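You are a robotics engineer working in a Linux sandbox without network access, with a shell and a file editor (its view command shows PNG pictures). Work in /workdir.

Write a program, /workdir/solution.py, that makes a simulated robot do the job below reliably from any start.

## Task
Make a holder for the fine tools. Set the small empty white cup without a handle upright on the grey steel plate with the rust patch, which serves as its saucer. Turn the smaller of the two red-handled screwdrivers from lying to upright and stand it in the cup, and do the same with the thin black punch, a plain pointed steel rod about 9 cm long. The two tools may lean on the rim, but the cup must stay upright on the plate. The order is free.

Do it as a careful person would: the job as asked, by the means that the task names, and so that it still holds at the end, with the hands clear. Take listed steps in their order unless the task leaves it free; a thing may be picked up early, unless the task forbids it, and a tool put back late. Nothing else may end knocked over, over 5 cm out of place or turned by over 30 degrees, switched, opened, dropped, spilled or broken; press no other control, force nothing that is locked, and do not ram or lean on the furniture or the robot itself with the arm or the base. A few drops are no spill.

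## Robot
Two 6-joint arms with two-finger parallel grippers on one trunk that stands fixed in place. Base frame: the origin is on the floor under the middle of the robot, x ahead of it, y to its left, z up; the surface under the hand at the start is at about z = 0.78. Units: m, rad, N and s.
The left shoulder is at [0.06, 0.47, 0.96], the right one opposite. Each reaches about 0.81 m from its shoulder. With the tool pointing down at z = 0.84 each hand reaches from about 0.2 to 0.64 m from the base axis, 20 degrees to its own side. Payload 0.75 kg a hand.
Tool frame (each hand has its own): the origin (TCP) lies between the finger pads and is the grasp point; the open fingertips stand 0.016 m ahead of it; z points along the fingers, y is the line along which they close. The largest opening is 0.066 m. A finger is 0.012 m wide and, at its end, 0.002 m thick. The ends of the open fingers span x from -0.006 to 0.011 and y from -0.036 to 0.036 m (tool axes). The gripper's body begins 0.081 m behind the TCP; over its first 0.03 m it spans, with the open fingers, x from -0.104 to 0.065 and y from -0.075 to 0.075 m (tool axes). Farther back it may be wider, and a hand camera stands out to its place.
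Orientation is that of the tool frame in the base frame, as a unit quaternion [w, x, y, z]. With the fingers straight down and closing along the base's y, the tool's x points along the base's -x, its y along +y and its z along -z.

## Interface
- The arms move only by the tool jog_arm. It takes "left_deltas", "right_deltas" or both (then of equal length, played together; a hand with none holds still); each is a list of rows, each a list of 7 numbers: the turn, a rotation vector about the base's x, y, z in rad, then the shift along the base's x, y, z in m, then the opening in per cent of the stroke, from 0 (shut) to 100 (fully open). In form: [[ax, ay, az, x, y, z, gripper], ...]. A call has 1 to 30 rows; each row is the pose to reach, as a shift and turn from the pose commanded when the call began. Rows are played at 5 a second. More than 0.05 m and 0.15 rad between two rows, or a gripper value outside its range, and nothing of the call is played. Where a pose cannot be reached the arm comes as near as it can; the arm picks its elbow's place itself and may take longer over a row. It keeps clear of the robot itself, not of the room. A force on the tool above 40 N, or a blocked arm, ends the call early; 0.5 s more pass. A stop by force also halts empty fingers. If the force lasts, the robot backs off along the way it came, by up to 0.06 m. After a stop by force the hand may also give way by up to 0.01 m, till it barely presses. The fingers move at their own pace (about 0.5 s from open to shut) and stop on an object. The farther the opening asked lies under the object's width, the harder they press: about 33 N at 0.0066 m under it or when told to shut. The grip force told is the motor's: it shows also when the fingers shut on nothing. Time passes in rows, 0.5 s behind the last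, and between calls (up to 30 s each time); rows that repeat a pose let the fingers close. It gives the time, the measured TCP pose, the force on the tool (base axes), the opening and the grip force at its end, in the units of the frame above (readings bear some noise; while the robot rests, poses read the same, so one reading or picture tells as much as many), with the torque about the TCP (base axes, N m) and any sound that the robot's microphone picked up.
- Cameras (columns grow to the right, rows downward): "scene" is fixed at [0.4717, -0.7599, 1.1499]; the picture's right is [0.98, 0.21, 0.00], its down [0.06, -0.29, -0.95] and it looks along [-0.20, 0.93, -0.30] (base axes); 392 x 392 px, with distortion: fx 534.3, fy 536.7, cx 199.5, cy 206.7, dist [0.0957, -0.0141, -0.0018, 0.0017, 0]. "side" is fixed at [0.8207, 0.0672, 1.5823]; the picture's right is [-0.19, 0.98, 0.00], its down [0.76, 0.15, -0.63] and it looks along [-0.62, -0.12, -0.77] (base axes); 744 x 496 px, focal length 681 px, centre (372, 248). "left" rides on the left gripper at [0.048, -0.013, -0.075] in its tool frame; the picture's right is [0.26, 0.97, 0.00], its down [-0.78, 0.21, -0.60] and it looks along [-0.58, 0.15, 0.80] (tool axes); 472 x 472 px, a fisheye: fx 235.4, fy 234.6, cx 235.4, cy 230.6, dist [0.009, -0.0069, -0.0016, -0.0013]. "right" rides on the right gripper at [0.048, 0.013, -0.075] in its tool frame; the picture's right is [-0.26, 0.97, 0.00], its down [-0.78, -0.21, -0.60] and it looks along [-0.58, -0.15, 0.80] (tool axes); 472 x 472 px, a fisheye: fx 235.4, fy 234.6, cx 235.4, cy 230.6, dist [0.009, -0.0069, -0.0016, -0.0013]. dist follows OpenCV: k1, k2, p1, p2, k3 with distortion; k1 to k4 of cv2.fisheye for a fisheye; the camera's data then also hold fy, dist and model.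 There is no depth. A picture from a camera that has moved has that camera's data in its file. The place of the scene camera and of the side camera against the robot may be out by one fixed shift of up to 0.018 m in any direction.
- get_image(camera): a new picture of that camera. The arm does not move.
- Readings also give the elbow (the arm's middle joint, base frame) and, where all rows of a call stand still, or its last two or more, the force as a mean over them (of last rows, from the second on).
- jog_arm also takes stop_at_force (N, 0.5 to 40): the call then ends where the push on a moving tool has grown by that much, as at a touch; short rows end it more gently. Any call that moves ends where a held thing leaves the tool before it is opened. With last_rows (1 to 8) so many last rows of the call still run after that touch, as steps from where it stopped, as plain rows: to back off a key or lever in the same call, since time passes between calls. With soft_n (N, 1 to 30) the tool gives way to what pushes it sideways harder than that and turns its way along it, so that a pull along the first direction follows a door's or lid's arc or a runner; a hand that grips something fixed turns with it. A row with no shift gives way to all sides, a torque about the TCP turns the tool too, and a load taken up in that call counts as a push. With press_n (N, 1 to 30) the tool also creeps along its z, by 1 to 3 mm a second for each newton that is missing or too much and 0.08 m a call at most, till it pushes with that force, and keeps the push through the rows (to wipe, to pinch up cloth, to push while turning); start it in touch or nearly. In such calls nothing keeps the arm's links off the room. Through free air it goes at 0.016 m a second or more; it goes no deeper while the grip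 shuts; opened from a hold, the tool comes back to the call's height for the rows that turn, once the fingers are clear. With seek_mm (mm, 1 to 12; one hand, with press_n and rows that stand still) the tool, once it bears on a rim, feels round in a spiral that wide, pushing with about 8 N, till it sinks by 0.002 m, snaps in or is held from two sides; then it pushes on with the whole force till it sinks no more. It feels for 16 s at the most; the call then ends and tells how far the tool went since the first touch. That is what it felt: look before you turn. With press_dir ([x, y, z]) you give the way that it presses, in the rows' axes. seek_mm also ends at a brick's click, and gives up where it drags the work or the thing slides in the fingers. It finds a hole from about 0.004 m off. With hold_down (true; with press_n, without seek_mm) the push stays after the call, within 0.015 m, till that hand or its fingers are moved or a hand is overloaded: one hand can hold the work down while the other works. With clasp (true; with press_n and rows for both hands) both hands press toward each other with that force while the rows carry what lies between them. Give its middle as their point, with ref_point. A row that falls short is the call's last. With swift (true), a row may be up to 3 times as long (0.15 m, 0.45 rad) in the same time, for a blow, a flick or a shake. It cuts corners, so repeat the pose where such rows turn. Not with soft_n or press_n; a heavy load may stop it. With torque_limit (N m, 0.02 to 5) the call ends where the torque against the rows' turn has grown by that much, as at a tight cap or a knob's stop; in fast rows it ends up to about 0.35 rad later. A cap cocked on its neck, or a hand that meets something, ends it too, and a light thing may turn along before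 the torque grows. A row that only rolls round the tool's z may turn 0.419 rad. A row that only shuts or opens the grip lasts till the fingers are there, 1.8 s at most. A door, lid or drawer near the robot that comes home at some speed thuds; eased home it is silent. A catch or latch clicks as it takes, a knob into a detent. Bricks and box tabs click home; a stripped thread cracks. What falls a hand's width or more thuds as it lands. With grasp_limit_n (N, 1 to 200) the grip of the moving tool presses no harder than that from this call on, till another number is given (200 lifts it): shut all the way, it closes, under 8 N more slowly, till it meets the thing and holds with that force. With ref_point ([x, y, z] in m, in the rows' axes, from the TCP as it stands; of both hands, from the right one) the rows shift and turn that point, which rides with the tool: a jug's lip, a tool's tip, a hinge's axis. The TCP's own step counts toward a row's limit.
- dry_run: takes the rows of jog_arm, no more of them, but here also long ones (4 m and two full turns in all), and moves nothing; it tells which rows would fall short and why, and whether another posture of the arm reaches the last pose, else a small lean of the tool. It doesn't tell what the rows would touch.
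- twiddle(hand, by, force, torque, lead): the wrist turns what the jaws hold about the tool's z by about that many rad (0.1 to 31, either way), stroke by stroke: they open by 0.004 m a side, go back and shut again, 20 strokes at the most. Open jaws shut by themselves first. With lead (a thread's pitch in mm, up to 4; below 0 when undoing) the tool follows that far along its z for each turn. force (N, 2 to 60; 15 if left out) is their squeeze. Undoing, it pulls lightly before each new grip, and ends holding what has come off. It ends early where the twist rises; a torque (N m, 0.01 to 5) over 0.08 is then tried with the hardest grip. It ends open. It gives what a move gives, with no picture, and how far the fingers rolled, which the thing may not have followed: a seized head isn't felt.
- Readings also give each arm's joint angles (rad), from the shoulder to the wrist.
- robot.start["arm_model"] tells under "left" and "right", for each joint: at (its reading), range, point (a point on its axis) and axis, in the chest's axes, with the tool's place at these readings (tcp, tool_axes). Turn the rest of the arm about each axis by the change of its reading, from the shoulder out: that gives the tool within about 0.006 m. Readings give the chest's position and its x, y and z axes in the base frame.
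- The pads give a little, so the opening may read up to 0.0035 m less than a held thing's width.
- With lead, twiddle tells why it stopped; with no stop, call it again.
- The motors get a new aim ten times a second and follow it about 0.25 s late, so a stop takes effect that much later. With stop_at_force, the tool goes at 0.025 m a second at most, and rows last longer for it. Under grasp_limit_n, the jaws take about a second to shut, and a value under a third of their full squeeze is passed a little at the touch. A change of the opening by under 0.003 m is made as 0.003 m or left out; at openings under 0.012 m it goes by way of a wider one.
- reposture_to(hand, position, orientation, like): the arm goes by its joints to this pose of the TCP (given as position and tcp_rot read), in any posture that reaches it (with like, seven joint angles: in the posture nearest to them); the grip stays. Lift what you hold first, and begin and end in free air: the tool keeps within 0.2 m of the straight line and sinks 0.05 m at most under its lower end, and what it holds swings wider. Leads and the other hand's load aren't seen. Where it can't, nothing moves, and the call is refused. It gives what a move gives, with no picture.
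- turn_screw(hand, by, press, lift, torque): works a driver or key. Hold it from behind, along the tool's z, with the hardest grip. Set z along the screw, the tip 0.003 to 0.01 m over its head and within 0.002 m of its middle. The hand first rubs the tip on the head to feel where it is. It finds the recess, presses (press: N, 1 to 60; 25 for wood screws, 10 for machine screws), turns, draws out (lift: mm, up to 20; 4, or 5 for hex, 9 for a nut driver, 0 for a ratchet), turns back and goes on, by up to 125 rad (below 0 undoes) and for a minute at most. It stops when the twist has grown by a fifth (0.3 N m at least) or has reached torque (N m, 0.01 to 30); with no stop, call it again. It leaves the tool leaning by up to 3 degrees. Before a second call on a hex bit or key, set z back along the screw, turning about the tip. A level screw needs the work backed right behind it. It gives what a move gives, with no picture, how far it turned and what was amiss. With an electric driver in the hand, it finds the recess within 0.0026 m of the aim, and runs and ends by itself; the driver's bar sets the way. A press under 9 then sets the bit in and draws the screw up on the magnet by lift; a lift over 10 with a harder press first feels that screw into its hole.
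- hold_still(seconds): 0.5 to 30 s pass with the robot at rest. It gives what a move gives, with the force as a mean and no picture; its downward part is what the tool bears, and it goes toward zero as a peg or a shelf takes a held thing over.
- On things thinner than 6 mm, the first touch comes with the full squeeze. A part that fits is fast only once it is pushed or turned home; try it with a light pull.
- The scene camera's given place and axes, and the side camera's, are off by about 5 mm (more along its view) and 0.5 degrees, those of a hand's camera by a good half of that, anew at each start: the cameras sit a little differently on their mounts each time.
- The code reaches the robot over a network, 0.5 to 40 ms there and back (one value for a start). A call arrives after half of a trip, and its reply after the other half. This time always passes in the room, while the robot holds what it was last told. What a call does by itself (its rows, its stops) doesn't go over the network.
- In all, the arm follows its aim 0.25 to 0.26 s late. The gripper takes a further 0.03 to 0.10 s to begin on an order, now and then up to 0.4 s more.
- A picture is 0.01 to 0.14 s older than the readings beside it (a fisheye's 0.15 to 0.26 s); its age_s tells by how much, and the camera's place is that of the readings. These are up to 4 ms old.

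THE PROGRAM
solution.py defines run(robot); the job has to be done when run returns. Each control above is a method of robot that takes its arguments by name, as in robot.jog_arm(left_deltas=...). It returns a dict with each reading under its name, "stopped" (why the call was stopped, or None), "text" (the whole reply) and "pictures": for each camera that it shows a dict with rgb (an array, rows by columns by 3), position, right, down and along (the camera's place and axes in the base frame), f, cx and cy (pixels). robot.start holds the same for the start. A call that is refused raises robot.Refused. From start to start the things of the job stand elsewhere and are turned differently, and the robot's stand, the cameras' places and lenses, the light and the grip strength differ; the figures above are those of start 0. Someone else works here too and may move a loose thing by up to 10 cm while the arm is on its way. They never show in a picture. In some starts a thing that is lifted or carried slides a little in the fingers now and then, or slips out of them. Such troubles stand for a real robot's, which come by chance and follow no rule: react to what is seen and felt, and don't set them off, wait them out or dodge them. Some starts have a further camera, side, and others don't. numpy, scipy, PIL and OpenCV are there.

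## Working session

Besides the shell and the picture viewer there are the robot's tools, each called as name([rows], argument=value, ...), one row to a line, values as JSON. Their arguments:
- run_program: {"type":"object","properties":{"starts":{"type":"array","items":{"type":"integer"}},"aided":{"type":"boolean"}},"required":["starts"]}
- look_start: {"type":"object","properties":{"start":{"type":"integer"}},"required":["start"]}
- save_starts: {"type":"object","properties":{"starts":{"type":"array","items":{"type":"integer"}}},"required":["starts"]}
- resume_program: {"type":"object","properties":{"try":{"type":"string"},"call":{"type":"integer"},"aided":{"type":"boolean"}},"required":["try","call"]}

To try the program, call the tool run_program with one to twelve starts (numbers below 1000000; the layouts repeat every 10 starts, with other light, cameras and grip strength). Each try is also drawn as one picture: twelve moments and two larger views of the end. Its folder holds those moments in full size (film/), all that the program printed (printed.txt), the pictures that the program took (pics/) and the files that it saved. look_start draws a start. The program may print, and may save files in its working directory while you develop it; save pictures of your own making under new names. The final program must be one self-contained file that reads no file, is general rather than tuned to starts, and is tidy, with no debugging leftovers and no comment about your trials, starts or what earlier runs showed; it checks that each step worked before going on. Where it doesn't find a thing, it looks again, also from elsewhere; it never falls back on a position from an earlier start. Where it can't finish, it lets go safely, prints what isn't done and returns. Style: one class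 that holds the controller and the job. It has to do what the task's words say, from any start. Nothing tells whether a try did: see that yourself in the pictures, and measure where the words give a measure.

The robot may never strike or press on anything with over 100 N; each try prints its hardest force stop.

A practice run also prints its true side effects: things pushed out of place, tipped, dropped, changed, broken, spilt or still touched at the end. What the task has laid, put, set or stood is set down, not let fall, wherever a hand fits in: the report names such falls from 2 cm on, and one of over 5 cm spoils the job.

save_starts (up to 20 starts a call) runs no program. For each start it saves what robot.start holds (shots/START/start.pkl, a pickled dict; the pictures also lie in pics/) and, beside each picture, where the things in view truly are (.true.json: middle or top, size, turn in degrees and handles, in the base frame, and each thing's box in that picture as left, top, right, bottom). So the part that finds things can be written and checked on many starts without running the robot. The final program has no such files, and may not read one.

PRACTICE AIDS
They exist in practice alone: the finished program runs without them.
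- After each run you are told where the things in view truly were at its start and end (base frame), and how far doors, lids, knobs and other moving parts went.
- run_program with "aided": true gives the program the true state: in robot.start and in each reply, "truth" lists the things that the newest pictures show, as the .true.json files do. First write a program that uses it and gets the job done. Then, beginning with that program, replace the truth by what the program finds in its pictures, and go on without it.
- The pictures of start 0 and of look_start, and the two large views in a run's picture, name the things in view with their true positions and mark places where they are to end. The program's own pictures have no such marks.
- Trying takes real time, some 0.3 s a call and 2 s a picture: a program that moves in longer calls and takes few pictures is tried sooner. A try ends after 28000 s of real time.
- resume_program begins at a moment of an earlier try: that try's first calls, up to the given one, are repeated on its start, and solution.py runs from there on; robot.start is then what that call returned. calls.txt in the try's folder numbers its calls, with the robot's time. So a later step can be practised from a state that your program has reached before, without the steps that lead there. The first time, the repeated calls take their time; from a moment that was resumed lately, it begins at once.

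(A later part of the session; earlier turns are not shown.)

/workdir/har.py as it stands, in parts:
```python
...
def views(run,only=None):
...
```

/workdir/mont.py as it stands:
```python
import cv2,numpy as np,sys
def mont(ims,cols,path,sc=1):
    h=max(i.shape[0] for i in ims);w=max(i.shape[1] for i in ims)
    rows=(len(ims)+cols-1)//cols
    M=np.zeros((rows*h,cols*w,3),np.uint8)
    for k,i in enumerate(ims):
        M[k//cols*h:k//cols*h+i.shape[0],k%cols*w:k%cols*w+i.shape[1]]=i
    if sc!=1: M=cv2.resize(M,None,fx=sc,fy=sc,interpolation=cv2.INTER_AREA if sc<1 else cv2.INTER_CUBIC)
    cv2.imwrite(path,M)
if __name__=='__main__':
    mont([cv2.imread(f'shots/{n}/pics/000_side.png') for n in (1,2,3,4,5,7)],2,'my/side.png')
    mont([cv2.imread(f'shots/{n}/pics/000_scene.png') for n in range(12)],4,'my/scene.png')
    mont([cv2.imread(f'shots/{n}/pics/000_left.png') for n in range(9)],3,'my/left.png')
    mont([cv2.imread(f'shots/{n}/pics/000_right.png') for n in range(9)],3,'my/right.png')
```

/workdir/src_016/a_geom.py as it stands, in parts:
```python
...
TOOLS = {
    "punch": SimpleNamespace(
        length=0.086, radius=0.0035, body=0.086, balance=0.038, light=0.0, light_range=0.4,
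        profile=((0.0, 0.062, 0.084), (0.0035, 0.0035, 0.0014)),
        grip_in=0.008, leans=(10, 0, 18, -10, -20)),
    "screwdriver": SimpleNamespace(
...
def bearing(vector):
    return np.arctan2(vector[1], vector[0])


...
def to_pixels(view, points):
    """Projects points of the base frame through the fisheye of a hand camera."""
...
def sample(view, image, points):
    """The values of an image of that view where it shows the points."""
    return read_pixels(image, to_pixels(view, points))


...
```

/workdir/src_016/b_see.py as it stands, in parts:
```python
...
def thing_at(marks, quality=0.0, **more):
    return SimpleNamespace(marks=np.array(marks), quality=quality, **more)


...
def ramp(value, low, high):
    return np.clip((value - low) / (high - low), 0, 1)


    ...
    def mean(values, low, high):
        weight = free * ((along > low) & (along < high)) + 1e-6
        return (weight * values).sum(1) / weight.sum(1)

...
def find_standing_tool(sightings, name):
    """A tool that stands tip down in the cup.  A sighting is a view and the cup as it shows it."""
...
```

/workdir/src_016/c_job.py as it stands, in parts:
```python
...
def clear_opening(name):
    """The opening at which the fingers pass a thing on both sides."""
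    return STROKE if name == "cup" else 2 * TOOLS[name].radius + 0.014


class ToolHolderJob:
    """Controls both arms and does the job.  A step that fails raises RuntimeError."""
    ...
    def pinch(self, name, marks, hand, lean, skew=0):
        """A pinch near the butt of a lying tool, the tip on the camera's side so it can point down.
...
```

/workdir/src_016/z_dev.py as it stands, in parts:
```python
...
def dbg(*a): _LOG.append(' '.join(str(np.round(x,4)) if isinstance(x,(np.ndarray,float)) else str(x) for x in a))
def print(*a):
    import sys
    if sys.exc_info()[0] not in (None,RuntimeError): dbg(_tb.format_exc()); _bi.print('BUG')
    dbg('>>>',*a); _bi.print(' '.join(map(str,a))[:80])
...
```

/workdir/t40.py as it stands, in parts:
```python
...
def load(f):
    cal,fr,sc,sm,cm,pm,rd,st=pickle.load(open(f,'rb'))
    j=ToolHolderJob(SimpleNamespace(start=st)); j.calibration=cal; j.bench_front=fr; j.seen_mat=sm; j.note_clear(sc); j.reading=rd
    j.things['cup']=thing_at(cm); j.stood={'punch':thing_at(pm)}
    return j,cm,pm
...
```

View /workdir/my/v.png

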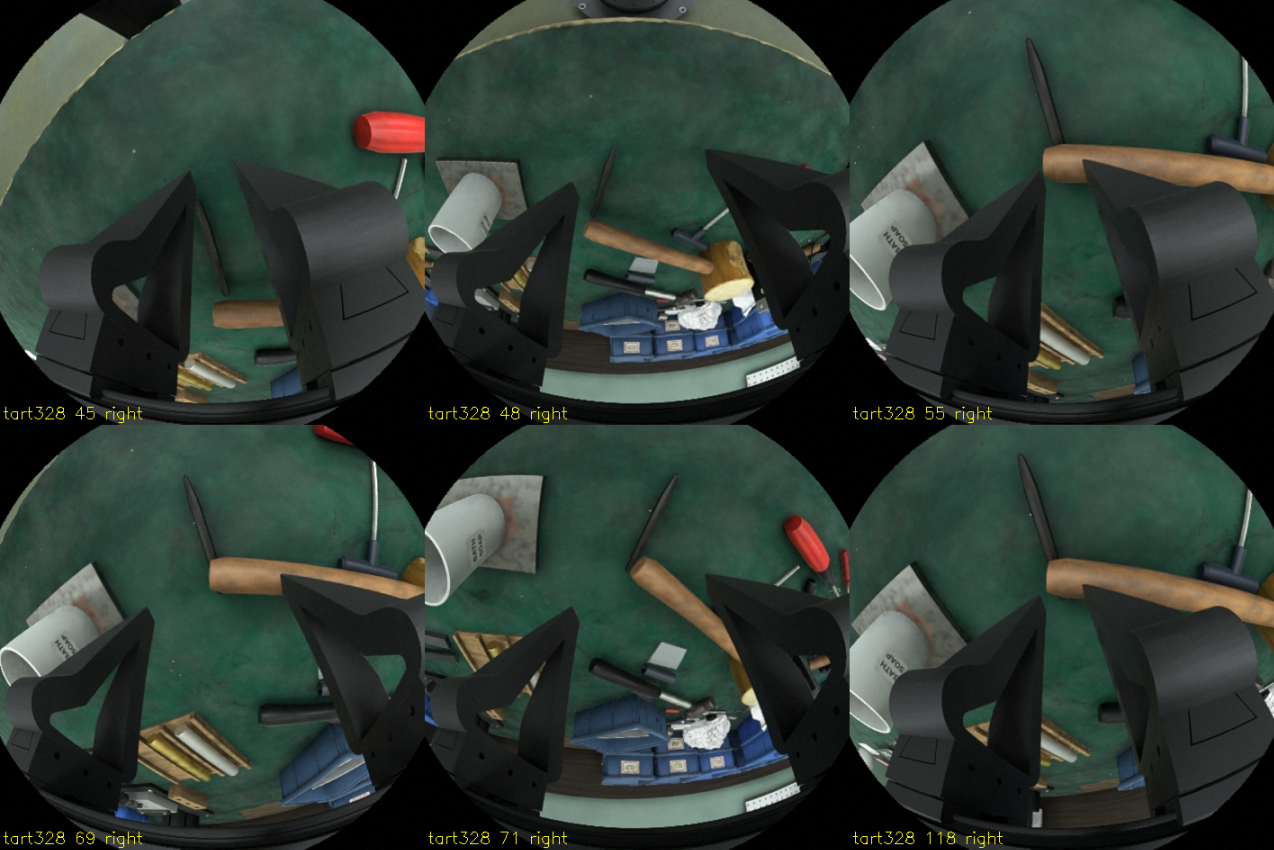

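```bash
cd /workdir; n=$(grep -n "held thing left" runs/016_start336/dbg.txt | head -1 | cut -d: -f1); sed -n "$((n-3)),\$p" runs/016_start336/dbg.txt | grep ">>>\|!!\| approach \|update punch\| hover \|\['punch'\|inspect" | cut -c1-130 | head -90
```

```text
      find_lying_tool ['punch', 0.015] (0.97, [[0.2774, 0.1549, 0.7835], [0.3134, 0.0768, 0.7835]])
      find_lying_tool ['punch', 0.15] (0.8, [[0.2795, 0.1505, 0.7835], [0.3151, 0.0722, 0.7835]])
52 update punch 0.002 truth None
  !! 53 jog_arm ['stopped in row 10 (left hand): the held thing left the tool; the commanded pose is now the measured one']
>>> stand_tool: the left arm stopped in row 10 (left hand): the held thing left the tool; the commanded pose is now the measured o
      find_standing_tool ['punch'] (-0.01, [[0.3438, -0.2065, 0.8665], [0.3786, -0.188, 0.7901]])
      find_standing_tool ['punch'] (-0.17, [[0.3319, -0.1926, 0.8728], [0.3541, -0.2075, 0.7911]])
      find_standing_tool ['punch'] (-0.46, [[0.3347, -0.1703, 0.8657], [0.354, -0.2082, 0.791]])
70 inspect ['punch', 'screwdriver']
      find_lying_tool ['punch', 0.015] (0.84, [[0.287, 0.1646, 0.7835], [0.3219, 0.086, 0.7835]])
      find_lying_tool ['punch', 0.15] (0.96, [[0.2865, 0.1656, 0.7835], [0.3215, 0.087, 0.7835]])
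72 update punch 0.0608 truth None
      find_lying_tool ['punch', 0.015] (0.96, [[0.2868, 0.1657, 0.7835], [0.3214, 0.087, 0.7835]])
      find_lying_tool ['punch', 0.15] (0.96, [[0.2866, 0.1662, 0.7835], [0.3211, 0.0875, 0.7835]])
74 update punch 0.0003 truth None
      find_lying_tool ['punch', 0.015] (0.97, [[0.2868, 0.1657, 0.7835], [0.3217, 0.0871, 0.7835]])
      find_lying_tool ['punch', 0.15] (0.97, [[0.2868, 0.166, 0.7835], [0.3216, 0.0873, 0.7835]])
77 update punch 0.0003 truth None
      find_lying_tool ['punch', 0.015] (0.97, [[0.2868, 0.1662, 0.7835], [0.3215, 0.0875, 0.7835]])
      find_lying_tool ['punch', 0.15] (0.84, [[0.2881, 0.1627, 0.7835], [0.3229, 0.0841, 0.7835]])
80 update punch 0.0005 truth None
80 approach punch ('left', 10, 0) 4.9608
      find_lying_tool ['punch', 0.015] (0.97, [[0.2904, 0.1677, 0.7835], [0.3245, 0.0888, 0.7835]])
      find_lying_tool ['punch', 0.15] (0.8, [[0.2915, 0.1649, 0.7835], [0.3259, 0.0861, 0.7835]])
86 update punch 0.0039 truth None
92 hover ('left', 'punch') -30 2.7363 tilt 70.0
95 hover ('left', 'punch', [-30]) -30 2.5651 tilt 67.0
      find_standing_tool ['punch'] (0.77, [[0.3547, -0.21, 0.8677], [0.3717, -0.1765, 0.7903]])
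112 inspect ['screwdriver']
118 approach screwdriver ('left', 20, 0) 2.7575
127 hover ('left', 'screwdriver') -30 2.2735 tilt 66.0
131 hover ('left', 'screwdriver', [-30]) -30 2.3825 tilt 62.0
      find_standing_tool ['punch'] (0.19, [[0.3607, -0.2074, 0.863], [0.3417, -0.1637, 0.7915]])
      find_standing_tool ['punch'] (0.13, [[0.3571, -0.2098, 0.8655], [0.3535, -0.1653, 0.792]])
      find_standing_tool ['punch'] (0.13, [[0.359, -0.2114, 0.8685], [0.3506, -0.1737, 0.7917]])
154 inspect ['punch']
      find_lying_tool ['punch', 0.015] (-0.5, [[0.3738, -0.2129, 0.7915], [0.3683, -0.127, 0.7915]])
      find_lying_tool ['punch', 0.15] (0.02, [[0.2775, -0.1871, 0.7915], [0.3424, -0.2435, 0.7915]])
157 update punch inf truth None
      find_lying_tool ['punch', 0.015] (-0.42, [[0.3522, -0.224, 0.7915], [0.3628, -0.1387, 0.7915]])
      find_lying_tool ['punch', 0.15] (0.1, [[0.2849, -0.1962, 0.7835], [0.3503, -0.2499, 0.7992]])
159 update punch inf truth None
      find_lying_tool ['punch', 0.015] (-1.09, [[0.3553, -0.21, 0.7915], [0.3764, -0.1266, 0.7915]])
      find_lying_tool ['punch', 0.15] (0.09, [[0.3803, -0.2537, 0.7915], [0.3762, -0.1678, 0.7915]])
162 update punch inf truth None
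      find_lying_tool ['punch', 0.0] (0.45, [[0.5922, -0.3609, 0.7835], [0.5871, -0.2751, 0.7835]])
      find_lying_tool ['punch', 0.0] (0.74, [[0.4779, 0.0661, 0.7835], [0.404, 0.1101, 0.7835]])
      find_lying_tool ['punch', 0.0] (0.76, [[0.3958, 0.1523, 0.7835], [0.4306, 0.2309, 0.7835]])
      find_lying_tool ['punch', 0.0] (0.68, [[0.3971, 0.1438, 0.7835], [0.4284, 0.2239, 0.7835]])
      find_lying_tool ['punch', 0.015] (0.15, [[0.3956, 0.1422, 0.7835], [0.4252, 0.2229, 0.7835]])
      find_lying_tool ['punch', 0.15] (0.39, [[0.3951, 0.1272, 0.7835], [0.4735, 0.1628, 0.7835]])
173 update punch inf truth None
      find_lying_tool ['punch', 0.015] (0.17, [[0.394, 0.1406, 0.7835], [0.4268, 0.2201, 0.7835]])
      find_lying_tool ['punch', 0.15] (0.54, [[0.4776, 0.0615, 0.7835], [0.4106, 0.1154, 0.7835]])
175 update punch inf truth None
      find_lying_tool ['punch', 0.015] (0.35, [[0.3977, 0.1475, 0.7835], [0.4304, 0.227, 0.7835]])
      find_lying_tool ['punch', 0.15] (0.47, [[0.3959, 0.1384, 0.7835], [0.4262, 0.2189, 0.7835]])
178 update punch inf truth None
      find_lying_tool ['punch', 0.0] (0.39, [[0.3816, 0.1331, 0.7835], [0.4658, 0.1508, 0.7835]])
      find_lying_tool ['punch', 0.0] (0.51, [[0.4656, 0.0353, 0.7835], [0.5154, 0.1053, 0.7835]])
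      find_lying_tool ['punch', 0.0] (0.55, [[0.4604, 0.0278, 0.7835], [0.5104, 0.0978, 0.7835]])
      find_lying_tool ['punch', 0.0] (0.57, [[0.461, 0.027, 0.7835], [0.5096, 0.098, 0.7835]])
      find_lying_tool ['punch', 0.0] (0.5, [[0.5922, -0.3626, 0.7835], [0.5876, -0.2768, 0.7835]])
      find_lying_tool ['punch', 0.0] (0.75, [[0.4771, 0.0665, 0.7835], [0.4036, 0.1111, 0.7835]])
      find_lying_tool ['punch', 0.0] (0.7, [[0.4781, 0.0657, 0.7835], [0.4043, 0.1099, 0.7835]])
      find_lying_tool ['punch', 0.0] (0.12, [[0.3812, -0.2949, 0.7835], [0.3675, -0.2107, 0.7938]])
      find_lying_tool ['punch', 0.0] (0.39, [[0.3817, 0.1316, 0.7835], [0.4651, 0.1526, 0.7835]])
      find_lying_tool ['punch', 0.0] (0.51, [[0.4656, 0.0355, 0.7835], [0.5154, 0.1055, 0.7835]])
      find_lying_tool ['punch', 0.0] (0.55, [[0.4605, 0.0278, 0.7835], [0.5103, 0.0979, 0.7835]])
      find_lying_tool ['punch', 0.0] (0.57, [[0.4621, 0.0282, 0.7835], [0.5103, 0.0994, 0.7835]])
      find_lying_tool ['punch', 0.0] (0.5, [[0.5922, -0.3626, 0.7835], [0.5876, -0.2768, 0.7835]])
      find_lying_tool ['punch', 0.0] (0.75, [[0.4771, 0.0665, 0.7835], [0.4036, 0.1111, 0.7835]])
      find_lying_tool ['punch', 0.0] (0.7, [[0.4781, 0.0657, 0.7835], [0.4043, 0.1099, 0.7835]])
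      find_lying_tool ['punch', 0.0] (0.12, [[0.3812, -0.2949, 0.7835], [0.3675, -0.2107, 0.7938]])
      find_lying_tool ['punch', 0.015] (0.45, [[0.4772, 0.0641, 0.7835], [0.4053, 0.1113, 0.7835]])
      find_lying_tool ['punch', 0.15] (0.52, [[0.4609, 0.0285, 0.7835], [0.5105, 0.0987, 0.7835]])
198 update punch inf truth None
      find_lying_tool ['punch', 0.015] (0.43, [[0.4781, 0.0637, 0.7835], [0.4089, 0.1149, 0.7835]])
      find_lying_tool ['punch', 0.15] (0.54, [[0.5056, 0.0933, 0.7835], [0.4564, 0.0227, 0.7835]])
200 update punch inf truth None
      find_lying_tool ['punch', 0.015] (0.46, [[0.4778, 0.067, 0.7835], [0.4025, 0.1085, 0.7835]])
      find_lying_tool ['punch', 0.15] (0.46, [[0.4819, 0.0653, 0.7835], [0.4062, 0.1061, 0.7835]])
202 update punch inf truth None
      find_lying_tool ['punch', 0.0] (0.44, [[0.3772, 0.1307, 0.7835], [0.4606, 0.1516, 0.7835]])
      find_lying_tool ['punch', 0.0] (0.41, [[0.4452, 0.3962, 0.7835], [0.5078, 0.3372, 0.7835]])
      find_lying_tool ['punch', 0.0] (0.42, [[0.5083, 0.0948, 0.7835], [0.4587, 0.0246, 0.7835]])
      find_lying_tool ['punch', 0.0] (0.41, [[0.4616, 0.0278, 0.7835], [0.5094, 0.0992, 0.7835]])
      find_lying_tool ['punch', 0.0] (0.41, [[0.5914, -0.3622, 0.7835], [0.5903, -0.2762, 0.7835]])
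      find_lying_tool ['punch', 0.0] (0.4, [[0.5932, -0.3632, 0.7835], [0.5879, -0.2773, 0.7835]])
      find_lying_tool ['punch', 0.0] (0.46, [[0.605, 0.0449, 0.7835], [0.5624, -0.0298, 0.7835]])
```

```bash
cd /workdir && sed -n '/^def rod_/,/^def find_held_tool/p;' src/b_see.py | head -150; grep -n "^def " src/b_see.py
```

```text
12:def thing_at(marks, quality=0.0, **more):
16:def tube(ends, radius):
24:def solid(name, marks):
28:def over_plate(plate, points, margin=0.0):
33:def layers(view, hidden, *images):
38:def ramp(value, low, high):
42:def all_pairs(first, second):
48:def climb(score, pose, steps):
60:def best_fit(score, seeds, steps, tries=3):
71:def search_places(view, z, known, radius):
80:def colour_share(view, image, body):
85:def agreement(view, image, outline, reach, least_seen):
100:def cup_outline(poses, camera):
119:def cup_image(view, hidden):
124:def fit_cup(view, image, rims, least_seen, oddness=lambda rims: 0):
138:def find_cup(view, known, radius, hidden, plate):
153:def find_held_cup(view, rim):
160:def plate_outline(poses, camera):
171:def find_plate(view, known, radius, hidden):
194:def tool_image(view, name, hidden):
207:def standing_out(colours, flanks):
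214:def likeness(view, image, name, butt, way, reach, least_seen, on_mat):
254:def resting(kind, poses, plate):
270:def lying_seeds(view, image, name, known, radius, plate):
287:def find_lying_tool(view, name, known, radius, hidden, plate):
318:def evidence(view, image, name, butt, way, start):
341:def cup_wall(view, cup):
347:def find_held_tool(view, held, tcp, axes, cup):
379:def find_standing_tool(sightings, name):
```

```bash
cd /workdir && sed -n '194,345p;379,408p' src/b_see.py; grep -n "find_standing_tool\|inspect\|look (" runs/016_start336/dbg.txt | awk -F: '$1>290' | grep -B3 "find_standing" | cut -c1-140 | head -40
```

```text
def tool_image(view, name, hidden):
    """Layers: three colour measures; the colour of the tool's body; that of any part of it."""
    grey = ramp(np.abs(view.green + 0.02), 0.24, 0.1) * ramp(np.abs(view.warm - 0.1), 0.3, 0.18)
    if name == "punch":
        anywhere = grey * ramp(view.light, 0.95, 0.65)
        body = anywhere * ramp(view.green, 0.16, 0.06)
    else:
        body = ramp(view.green, -0.15, -0.55) * ramp(view.warm + 0.3 * view.green, 0.2, 0.05)
        anywhere = np.maximum(body, grey * ramp(view.light, 0.1, 0.4))
    return layers(view, hidden, view.green / 0.15, view.warm / 0.15, view.light / 0.4,
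                  body, anywhere)


def standing_out(colours, flanks):
    """From 0 to 1: how far colours are from every blend of the two flanks beside them."""
    offset, span = colours - flanks[..., :1, :], flanks[..., 1:, :] - flanks[..., :1, :]
    share = np.clip((offset * span).sum(-1) / ((span * span).sum(-1) + 1e-6), 0, 1)
    return ramp(np.linalg.norm(offset - share[..., None] * span, axis=-1), 0.4, 1.3)


def likeness(view, image, name, butt, way, reach, least_seen, on_mat):
    """How well the picture matches the silhouette of a tool, for many butts and ways to the tip.

    A pixel counts as tool if it has the tool's colour and stands out from the flanks beside it.
    on_mat is the share of the tool that should have the mat beside it."""
    kind, coarse = TOOLS[name], reach > 0.0015
    along = np.arange(-0.007, kind.length + 0.008, 0.0066 if coarse else 0.002)[:, None]
    across = (kind.radius + 0.0045) * np.linspace(-1, 1, 5 if coarse else 13)
    middle = butt[:, None] + along * way[:, None]
    sight = middle - view.position
    side = unit(np.cross(way[:, None], sight))
    soft = 0.5 * reach + 0.7 * np.linalg.norm(sight, axis=-1)[..., None] / view.focal[0]
    seen = sample(view, image, middle[:, :, None] + across[:, None] * side[:, :, None])
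    flanks, spine = seen[:, :, [0, -1]], len(across) // 2
    found = seen[..., 4] * standing_out(seen[..., :3], flanks[..., :3])

    def band(offset, low, high):
        return (np.tanh((offset - low) / soft) - np.tanh((offset - high) / soft)) / 2

    def mean(values, low, high):
        weight = free * ((along > low) & (along < high)) + 1e-6
        return (weight * values).sum(1) / weight.sum(1)

    radius = np.interp(along, *kind.profile)
    shape = band(across, -radius, radius) * band(along, 0, kind.length)
    stress = np.where((along < 0.006) | (along > kind.length - 0.02), 2.0, 1.0)
    free = seen[..., 5].min(2, keepdims=True)
    telling = stress * free * (1 - 0.8 * (seen[..., 4] - found)[:, :, spine, None])
    shown, whole = (telling * shape ** 2).sum((1, 2)), (stress * shape ** 2).sum((1, 2))
    misfit = (telling * (found - shape) ** 2).sum((1, 2))
    body = mean(seen[:, :, spine], 0.1 * kind.body, 0.9 * kind.body)
    point = mean(seen[:, :, spine, 4:5], kind.length - 0.024, kind.length - 0.006)[:, 0]
    mat_beside = mean(flanks[..., 0] > 0.6, 0, kind.length).mean(1)
    return ((shown - misfit) / np.maximum(shown, least_seen * whole)
            - ramp(body[:, 3], 0.7, 0.2) - 0.15 * ramp(point, 0.5, 0.1)
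            - 0.4 * ramp(np.abs(0.4 * body[:, 2] - kind.light) - kind.light_range, 0, 0.3)
            - 0.6 * ramp(mean(flanks[..., 3], 0, kind.body).max(1), 0.2, 0.7)
            - 0.6 * ramp(0.75 * on_mat - mat_beside, 0, 0.5))


def resting(kind, poses, plate):
    """Butts and ways of a tool that lies at x, y and yaw: on the bench, the plate, or both."""
    way = level(poses[:, 2])
    butt = np.c_[poses[:, :2], np.full(len(poses), BENCH_Z + kind.radius)] - kind.body / 2 * way
    if plate is None:
        return butt, way, 1.0
    along = np.linspace(0, kind.length, 23)
    over = over_plate(plate, butt[:, None] + along[:, None] * way[:, None])
    rest = along[np.where(over, np.abs(along - kind.balance), np.inf).argmin(1)]
    flat = over[:, np.abs(along - kind.balance).argmin()]
    low_end = np.where(rest > kind.balance, 0, kind.length)
    slope = np.where(over.any(1) & ~flat, PLATE_HEIGHT / (rest - low_end + 1e-9), 0)
    butt[:, 2] += np.where(flat, PLATE_HEIGHT, -slope * low_end)
    return butt, unit(way + slope[:, None] * UP), 1 - over.mean(1)


def lying_seeds(view, image, name, known, radius, plate):
    """Poses in which a lying tool's body would cover a slender patch of its colour."""
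    kind = TOOLS[name]
    grid, wanted = search_places(view, BENCH_Z + kind.radius, known, radius)
    colour = sample(view, image, grid)[..., 3]
    slender = (colour > 0.5) & (cv2.blur(colour, (7, 7)) < 0.7)
    if plate is not None and name == "punch":
        slender |= over_plate(plate, grid, -0.006) & (sample(view, view.light, grid) < 0.25)
    seeds = all_pairs(grid[wanted & slender][:, :2], np.radians(np.arange(0, 360, 5)))
    if not len(seeds):
        return seeds
    butt, way, _ = resting(kind, seeds, None)
    along = kind.body * np.linspace(0.1, 0.9, 5)[:, None]
    body = sample(view, image, butt[:, None] + along * way[:, None])
    return seeds[(body[..., 3] * body[..., 5]).sum(1) > 0.55 * body[..., 5].sum(1) + 0.3]


def find_lying_tool(view, name, known, radius, hidden, plate):
    """A tool that lies flat.  Near a known place it counts as unmoved if its ends are hidden."""
    kind, image = TOOLS[name], tool_image(view, name, hidden)

    def score(poses, reach):
        butt, way, on_mat = resting(kind, poses, plate)
        if radius != NEARBY:
            return likeness(view, image, name, butt, way, reach, 0.95, on_mat)
        return (likeness(view, image, name, butt, way, reach, 0.7, on_mat)
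                - 12 * np.abs(((butt - known.marks[0]) * way).sum(1)))

    def refine(pose):
        along, across = level(pose[2]), level(pose[2] + np.pi / 2)
        return climb(score, pose, np.array([0.004 * along, 0.001 * across, 0.03 * UP]))

    if radius == NEARBY:
        way = unit(known.marks[1] - known.marks[0])
        shifts = np.arange(-0.008, 0.009, 0.002)[:, None] * np.cross(UP, way)
        seeds = all_pairs((known.marks[0] + kind.body / 2 * way + shifts)[:, :2],
                          bearing(way) + np.radians(np.arange(-12, 13, 3)))
        quality, pose = refine(seeds[score(seeds, 0.002).argmax()])
    else:
        seeds = lying_seeds(view, image, name, known, radius, plate)
        if not len(seeds):
            return None
        pose = best_fit(score, seeds, np.diag([0.002, 0.002, 0.04]))[1]
        quality, pose = max(refine(pose), refine(pose + np.pi * UP), key=lambda fit: fit[0])
    (butt,), (way,), _ = resting(kind, pose[None], plate)
    return thing_at([butt, butt + kind.length * way], quality)


def evidence(view, image, name, butt, way, start):
    """For many poses of a tool: by how many pixels its spine is borne out, and how many are seen.

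    A wrong colour counts against a pose; the right one counts where it stands out from the
    flanks.  So a background of the tool's own colour says nothing either way.  The punch, which
    mirrors the ceiling as it lies, looks black when it is upright."""
    kind = TOOLS[name]
    along = np.linspace(start, min(kind.body, kind.length - 0.01), 36)[:, None]
    spine = butt[:, None] + along * way[:, None]
    side = unit(np.cross(way[:, None], spine - view.position))
    across = np.interp(along, *kind.profile) * [-0.4, 0, 0.4, -1, 1] + [0, 0, 0, -0.003, 0.003]
    pixels = to_pixels(view, spine[:, :, None] + across[..., None] * side[:, :, None])
    core, flanks = np.split(read_pixels(image, pixels), [3], axis=2)
    if name == "punch":
        clear = ramp(flanks[..., 2].min(-1, keepdims=True) - core[..., 2], 0.2, 1.0)
        possible = np.maximum(clear, ramp(core[..., 2], -0.6, -1.6))
    else:
        possible = core[..., 3]
        clear = possible * standing_out(core[..., :3], flanks[..., :3])
    length = core[..., 5].min(-1) * np.linalg.norm(np.gradient(pixels[:, :, 1], axis=1), axis=-1)
    return (length * (clear + possible - 1).mean(-1)).sum(1), length.sum(1)


def cup_wall(view, cup):
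    """The pixels in which the cup's wall hides its inside."""
    points = solid("cup", cup.marks)
    return covered(view, [points], 2) & ~covered(view, [tube(cup.marks, CUP_BORE)[16:]], -1)

def find_standing_tool(sightings, name):
    """A tool that stands tip down in the cup.  A sighting is a view and the cup as it shows it."""
    kind, images = TOOLS[name], []
    for view, cup in sightings:
        images.append(tool_image(view, name, ()))
        images[-1][..., -1] *= ~cup_wall(view, cup)
        if name == "punch":
            images[-1][..., -1] *= ~grown(tool_image(view, "screwdriver", ())[..., 3] > 0.5, 2)

    def butt_and_way(poses, cup):
        foot = cup.marks[0] + np.c_[poses[:, :2], np.full(len(poses), CUP_FLOOR)]
        way = unit(foot - cup.marks[1] - np.c_[poses[:, 2:], np.zeros(len(poses))])
        return foot - kind.length * way, way

    def weigh(poses):
        return np.array([evidence(view, image, name, *butt_and_way(poses, cup), 0.0)
                         for (view, cup), image in zip(sightings, images)])

    def score(poses, _):
        outside = (np.maximum(np.hypot(*poses[:, :2].T) - CUP_BORE, 0)
                   + np.maximum(np.hypot(*poses[:, 2:].T) + kind.radius - CUP_BORE, 0))
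        return weigh(poses)[:, 0].sum(0) - 5000 * outside

    feet = np.array(list(product(np.arange(-0.021, 0.022, 0.0035), repeat=2)))
    leans = (CUP_BORE - kind.radius) * level(np.radians(np.arange(0, 360, 10)))[:, :2]
    seeds = np.r_[all_pairs(feet, leans), np.c_[feet, feet]]  # on the rim, or balanced upright
    pose = best_fit(score, seeds, 0.002 * np.eye(4), 2)[1]
    (butt,), (way,) = butt_and_way(pose[None], sightings[-1][1])
    found, seen = weigh(pose[None]).sum(0)[:, 0]
    return thing_at([butt, butt + kind.length * way], found / max(seen, 30 * len(sightings)))
320:144 look ('right',) ties 125 dz -0.1 op 0.0659
328:146 look ('right',) ties 125 dz -0.0 op 0.0659
333:148 look ('right',) ties 125 dz 0.1 op 0.0659
337:      find_standing_tool ['punch'] (0.19, [[0.3607, -0.2074, 0.863], [0.3417, -0.1637, 0.7915]])
338:      find_standing_tool ['screwdriver'] (0.61, [[0.3476, -0.2054, 0.87], [0.3385, -0.1667, 0.7915]])
340:151 look ('right',) ties 125 dz 0.3 op 0.0659
344:      find_standing_tool ['punch'] (0.13, [[0.3571, -0.2098, 0.8655], [0.3535, -0.1653, 0.792]])
345:      find_standing_tool ['screwdriver'] (0.76, [[0.3487, -0.205, 0.8683], [0.3523, -0.1613, 0.792]])
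348:154 look ('left',) ties 125 dz 0.3 op 0.0654
352:      find_standing_tool ['punch'] (0.13, [[0.359, -0.2114, 0.8685], [0.3506, -0.1737, 0.7917]])
353:      find_standing_tool ['screwdriver'] (0.75, [[0.3496, -0.2071, 0.8674], [0.3561, -0.1628, 0.7917]])
--
483:221 look ('right',) ties 125 dz -0.1 op 0.0659
491:223 look ('right',) ties 125 dz -0.3 op 0.0659
496:225 look ('right',) ties 125 dz -0.4 op 0.0659
500:      find_standing_tool ['punch'] (0.45, [[0.3592, -0.2095, 0.8701], [0.3663, -0.1765, 0.791]])
501:      find_standing_tool ['screwdriver'] (0.69, [[0.3503, -0.2028, 0.8696], [0.3568, -0.1637, 0.791]])
```

```bash
cd /workdir && python3 - <<'EOF'
from har import *
ims=[]
for v in views('016_start336',{146,148,151,154,223,225}):
    c=to_pixels(v,np.array([0.355,-0.187,0.85])).astype(int); c=np.clip(c,70,400)
    ims.append(cv2.resize(v.rgb[c[1]-70:c[1]+70,c[0]-70:c[0]+70,::-1],None,fx=2.6,fy=2.6,interpolation=cv2.INTER_CUBIC))
    print(v.call,v.hand,np.degrees(bearing(v.position-[0.355,-0.187,0])).round(),(v.position-[0.355,-0.187,0.858]).round(2))
mont(ims,3,'my/v.png',1)
EOF
grep -h "find_standing_tool" runs/01[3-6]_*/dbg.txt | awk '{gsub(/[(,]/,"",$3); print $2, int($3*10+10)/10-1}' | sort | uniq -c | sort -k2,2 -k3,3n | awk '{printf "%s %s:%s  ", $2,$3,$1}'
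```

```text
146 right -155.0 [-0.09 -0.04  0.12]
148 right -76.0 [ 0.02 -0.1   0.12]
151 right 130.0 [-0.07  0.08  0.12]
154 left 83.0 [0.02 0.16 0.11]
223 right -123.0 [-0.06 -0.09  0.13]
225 right -45.0 [ 0.07 -0.07  0.12]
['punch'] -0.6:1  ['punch'] -0.5:4  ['punch'] -0.4:1  ['punch'] -0.3:5  ['punch'] -0.2:8  ['punch'] -0.1:5  ['punch'] 0:10  ['punch'] 0.1:3  ['punch'] 0.2:1  ['punch'] 0.3:1  ['punch'] 0.4:4  ['punch'] 0.5:2  ['punch'] 0.6:2  ['punch'] 0.7:7  ['punch'] 0.8:12  ['punch'] 0.9:48  ['screwdriver'] -0.4:1  ['screwdriver'] -0.2:1  ['screwdriver'] -0.1:1  ['screwdriver'] 0.1:1  ['screwdriver'] 0.5:4  ['screwdriver'] 0.6:3  ['screwdriver'] 0.7:6  ['screwdriver'] 0.8:5  ['screwdriver'] 0.9:21  
```

View /workdir/my/v.png

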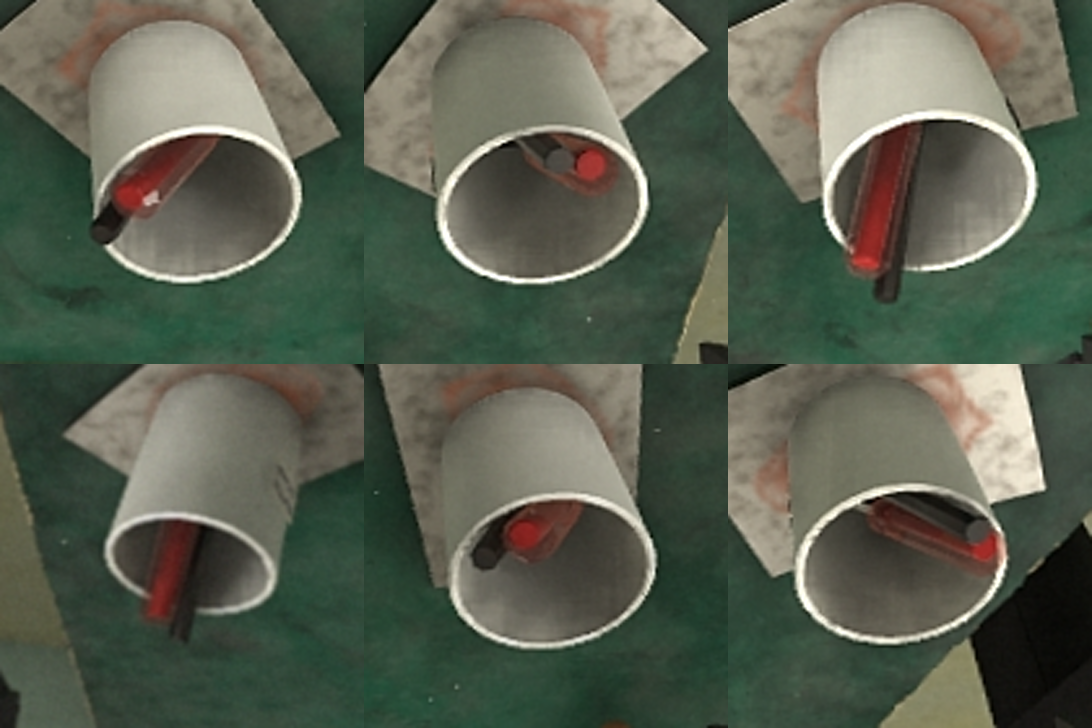

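```bash
cd /workdir && cat > t42.py <<'EOF'
# builds my/stand_cases.pkl: sightings of each find_standing_tool call, with label
import glob,re,sys,pickle,ast
from har import *
cases=[]
for f in sorted(sum([glob.glob(f'runs/{r}*/dbg.txt') for r in sys.argv[1:]],[])):
    run=f[5:-8]; L=open(f).read().split('\n'); sight=[]; mine=[]
    looks=[]
    for i,l in enumerate(L):
        m=re.match(r"(\d+) update cup (\S+)",l)
        if m and m[2]!='inf':
            fits=[ast.literal_eval(x.split('] ',1)[1]) for x in L[i-2:i] if 'find_cup' in x and 'None' not in x]
            fit=fits[0] if len(fits)==1 or fits[1][0]<fits[0][0]+0.05 else fits[1]
            looks.append((int(m[1]),np.array(fit[1])))
        m=re.match(r"\s+find_standing_tool \['(\w+)'\] \((\S+),",l)
        if m:
            if not sight: sight=looks[-2:]
            elif sight[-1][0]!=looks[-1][0]: sight=sight+looks[-1:]
            label=not any(re.match(rf"\d+ approach {m[1]}",x) for x in L[i:])
            mine.append((run,m[1],label,float(m[2]),list(sight)))
        if re.match(r"\d+ inspect",l) or l.startswith('>>> inspect'): sight=[]
    V={v.call:v for v in views(run,{c for x in mine for c,_ in x[4]})}
    for v in V.values(): del v.rgb
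    cases+=[x[:4]+([(V[c],thing_at(mk)) for c,mk in x[4]],) for x in mine]
pickle.dump(cases,open('my/stand_cases.pkl','wb')); print(len(cases))
EOF
python3 t42.py 013 014 015 016; ls -la my/stand_cases.pkl
cat > t43.py <<'EOF'
import pickle,sys
from har import *
from multiprocessing import Pool
C=pickle.load(open('my/stand_cases.pkl','rb'))
def one(i): return find_standing_tool(C[i][4],C[i][1]).quality
idx=[i for i,c in enumerate(C) if c[1]=='punch' or len(sys.argv)>1]
Q=Pool(2).map(one,idx)
for name in TOOLS:
  for lab in (True,False):
    r=sorted([(q,C[i][3],C[i][0][-3:],len(C[i][4])) for i,q in zip(idx,Q) if C[i][2]==lab and C[i][1]==name],reverse=not lab)
    print(name,lab,len(r),' '.join(f'{q:.2f}({o:.2f},{s},{n})' for q,o,s,n in r[:12]))
EOF
python3 - <<'EOF'
p='src/b_see.py'; s=open(p).read()
s=s.replace('''        clear = ramp(flanks[..., 2].min(-1, keepdims=True) - core[..., 2], 0.2, 1.0)
''','''        beside = np.where(flanks[..., 5] > 0.5, flanks[..., 2], flanks[..., ::-1, 2])
        clear = ramp(beside.min(-1, keepdims=True) - core[..., 2], 0.2, 1.0)
''')
open(p,'w').write(s)
EOF
./build.sh dev; time python3 t43.py
```

```text
157
-rw-r--r-- 1 agent agent 886929772 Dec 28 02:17 my/stand_cases.pkl
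punch True 81 0.15(0.13,336,3) 0.19(0.19,336,2) 0.26(0.13,336,4) 0.29(0.23,103,3) 0.32(0.31,314,2) 0.44(0.43,216,2) 0.44(0.45,336,2) 0.55(0.09,103,2) 0.59(0.47,103,4) 0.68(0.68,326,2) 0.69(0.57,306,2) 0.72(0.65,215,2)
punch False 33 0.05(0.04,101,2) 0.02(-0.00,104,2) 0.02(0.03,302,2) 0.02(0.03,104,3) 0.02(0.01,302,2) 0.01(0.00,217,2) -0.00(-0.01,336,2) -0.00(-0.00,211,2) -0.01(0.00,104,2) -0.02(0.03,302,2) -0.03(-0.03,217,2) -0.05(-0.09,302,3)
screwdriver True 0 
screwdriver False 0 
real	0m30.562s
user	0m54.228s
sys	0m4.259s
```

```bash
cd /workdir && rm my/stand_cases.pkl; cat > t44.py <<'EOF'
import glob,re,sys,pickle,ast
from har import *
from multiprocessing import Pool
def footing(v,pos,axes,name):
    op=clear_opening(name)
    pts=np.array(list(product((-0.008,-0.003,0.003,0.009),np.outer((1,-1),op/2+np.array([0,0.004])).ravel(),(0.014,))))@axes.T+pos
    free=sample(v,v.free,pts); mat=sample(v,v.mat,pts)
    return (free*(1-mat)).mean(), free.mean()
def one(f):
    run=f[5:-8]; L=open(f).read().split('\n'); out=[]; ups=[]; todo=[]; errs=[]
    for i,l in enumerate(L):
        m=re.match(r"(\d+) update (punch|screwdriver) (\S+)",l)
        if m and m[3]!='inf':
            fits=[ast.literal_eval(x.split('] ',1)[1]) for x in L[i-2:i] if 'find_lying' in x and 'None' not in x]
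            fit=fits[0] if len(fits)==1 or fits[1][0]<fits[0][0]+0.1 else fits[1]
            ups.append((int(m[1]),np.array(fit[1])))
        m=re.match(r"\d+ approach (punch|screwdriver) (\(.*\))",l)
        if m: todo.append((m[1],ast.literal_eval(m[2]),ups[-2:]))
    V={v.call:v for v in views(run,{c for t in todo for c,_ in t[2]})}
    st,calls,cal=pickle.load(open(f[:-7]+'rec.pkl','rb')); j=ToolHolderJob(SimpleNamespace(start=st)); j.calibration=cal
    for name,ch,us in todo:
        r=[]
        for c,mk in us:
            g=j.pinch(name,mk,*ch); r.append('%.2f/%.1f'%footing(V[c],g.position,g.axes,name))
        out.append(name[0]+':'+','.join(r))
    return run[-3:]+' '+' '.join(out)
if __name__=='__main__':
    for r in Pool(2).map(one,sorted(sum([glob.glob(f'runs/{r}*/dbg.txt') for r in sys.argv[1:]],[]))): print(r)
EOF
python3 t44.py 013 014 015 016 | cut -c1-170
python3 - <<'EOF'
import glob,re,numpy as np
first=[];second=[]
for f in glob.glob('/workdir/runs/01[3-6]*/dbg.txt'):
    if '328' in f: continue
    prev=None
    for l in open(f):
        m=re.match(r'\d+ (move|travel) \w+ (\[.*?\]) err \[(.*?)\]',l)
        if not m: continue
        t=np.array(m[2][1:-1].split(),float); ez=float(m[3].split()[2])
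        if m[1]=='move' and prev is not None and np.abs(t-prev).max()<0.0015: second.append((ez,t[2],f[14:26]))
        elif m[1]=='move' and 0.801<t[2]<0.83: first.append((ez,t[2],f[14:26]))
        prev=t
print(len(first),sorted(first)[-8:]); print(len(second),sorted(second)[-8:])
EOF
```

```text
100 p:0.04/1.0,0.00/0.4 s:0.00/1.0,0.00/0.2 s:0.00/1.0,0.00/0.2
101 p:0.89/1.0,0.23/0.4 p:1.00/1.0,0.23/0.2 s:0.00/1.0,0.00/0.1
102 p:0.36/1.0,0.16/0.4 s:0.00/1.0,0.00/0.4
103 p:0.35/1.0,0.19/0.2 s:0.00/1.0,0.00/0.0 s:0.00/1.0,0.00/0.0
104 p:0.00/1.0,0.00/0.6 p:0.35/1.0,0.38/0.8 p:0.19/1.0,0.00/0.3 p:0.00/1.0,0.00/0.4 s:0.00/1.0,0.00/0.0
105 p:0.38/1.0,0.00/0.0 s:0.00/1.0,0.00/0.0
106 p:0.40/1.0,0.31/0.4 s:0.00/1.0,0.02/0.3
107 p:0.25/1.0,0.19/0.6 s:0.00/1.0,0.04/0.4
108 p:0.00/1.0,0.00/0.2 s:0.00/1.0,0.00/0.0
109 p:0.25/1.0,0.00/0.1 s:0.00/1.0,0.00/0.0
210 p:0.11/1.0,0.00/0.1 s:0.00/1.0,0.00/0.0
211 p:1.00/1.0,0.33/0.4 p:0.00/1.0,0.00/0.0 s:0.00/1.0,0.05/0.2
215 p:0.00/1.0,0.00/0.3 s:0.00/1.0,0.00/0.2
216 p:0.22/1.0,0.15/0.4 s:0.00/1.0,0.00/0.1
217 p:0.22/1.0,0.00/0.1 p:0.19/1.0,0.00/0.4 p:0.19/1.0,0.00/0.4 p:0.25/1.0,0.00/0.2 s:0.00/1.0,0.00/0.2
218 p:0.00/1.0,0.00/0.2 s:0.00/1.0,0.00/0.0
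222 p:0.38/1.0,0.03/0.1 s:0.00/1.0,0.00/0.0
224 p:0.00/1.0,0.00/0.6 s:0.00/1.0,0.00/0.0 s:0.00/1.0,0.04/0.6
301 p:0.02/1.0,0.00/0.0 s:0.00/1.0,0.03/0.3
302 p:0.00/1.0,0.00/0.0 p:0.00/1.0,0.00/0.2 p:0.00/1.0,0.00/0.1 p:0.00/1.0,0.00/0.0 s:0.00/1.0,0.00/0.3
304 p:0.00/1.0,0.00/0.4 s:0.00/1.0,0.00/0.3
306 p:0.06/1.0,0.00/0.2 s:0.00/1.0,0.00/0.0 s:0.00/1.0,0.00/0.0
307 p:0.49/1.0,0.06/0.2 s:0.00/1.0,0.00/0.1
308 p:0.00/1.0,0.00/0.4 s:0.00/1.0,0.16/0.3
309 p:0.33/1.0,0.00/0.4 s:0.00/1.0,0.00/0.3
314 p:0.00/1.0,0.00/0.2 s:0.00/1.0,0.02/0.1
316 p:0.33/1.0,0.10/0.2 s:0.00/1.0,0.00/0.1 s:0.00/1.0,0.00/0.3
321 p:0.92/1.0,0.23/0.2 s:0.00/1.0,0.00/0.2
322 p:0.36/1.0,0.09/0.3 s:0.00/1.0,0.00/0.2
324 p:0.19/1.0,0.12/0.4 s:0.00/1.0,0.00/0.3
326 p:0.43/1.0,0.12/0.2 s:0.00/1.0,0.00/0.1
327 p:0.25/1.0,0.00/0.2 s:0.00/1.0,0.00/0.1
328 p:0.69/1.0,0.31/0.4 p:0.50/1.0,0.25/0.6 p:0.50/1.0,0.12/0.4 p:0.50/1.0,0.16/0.4 p:0.31/1.0,0.12/0.4 s:0.00/1.0,0.00/0.1
336 p:0.36/1.0,0.25/0.4 p:0.25/1.0,0.14/0.4 s:0.00/1.0,0.01/0.3
171 [(1.1, np.float64(0.813), '016_start327'), (1.2, np.float64(0.813), '013_start104'), (1.2, np.float64(0.813), '014_start217'), (1.2, np.float64(0.813), '015_start304'), (1.4, np.float64(0.803), '016_start322'), (1.4, np.float64(0.813), '013_start106'), (1.6, np.float64(0.813), '013_start104'), (2.3, np.float64(0.803), '014_start218')]
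161 [(3.4, np.float64(0.813), '013_start100'), (3.5, np.float64(0.872), '014_start215'), (3.6, np.float64(0.958), '013_start102'), (3.6, np.float64(0.975), '014_start210'), (4.3, np.float64(0.958), '016_start324'), (4.4, np.float64(0.955), '013_start109'), (4.6, np.float64(0.958), '015_start302'), (5.0, np.float64(0.96), '015_start304')]
```

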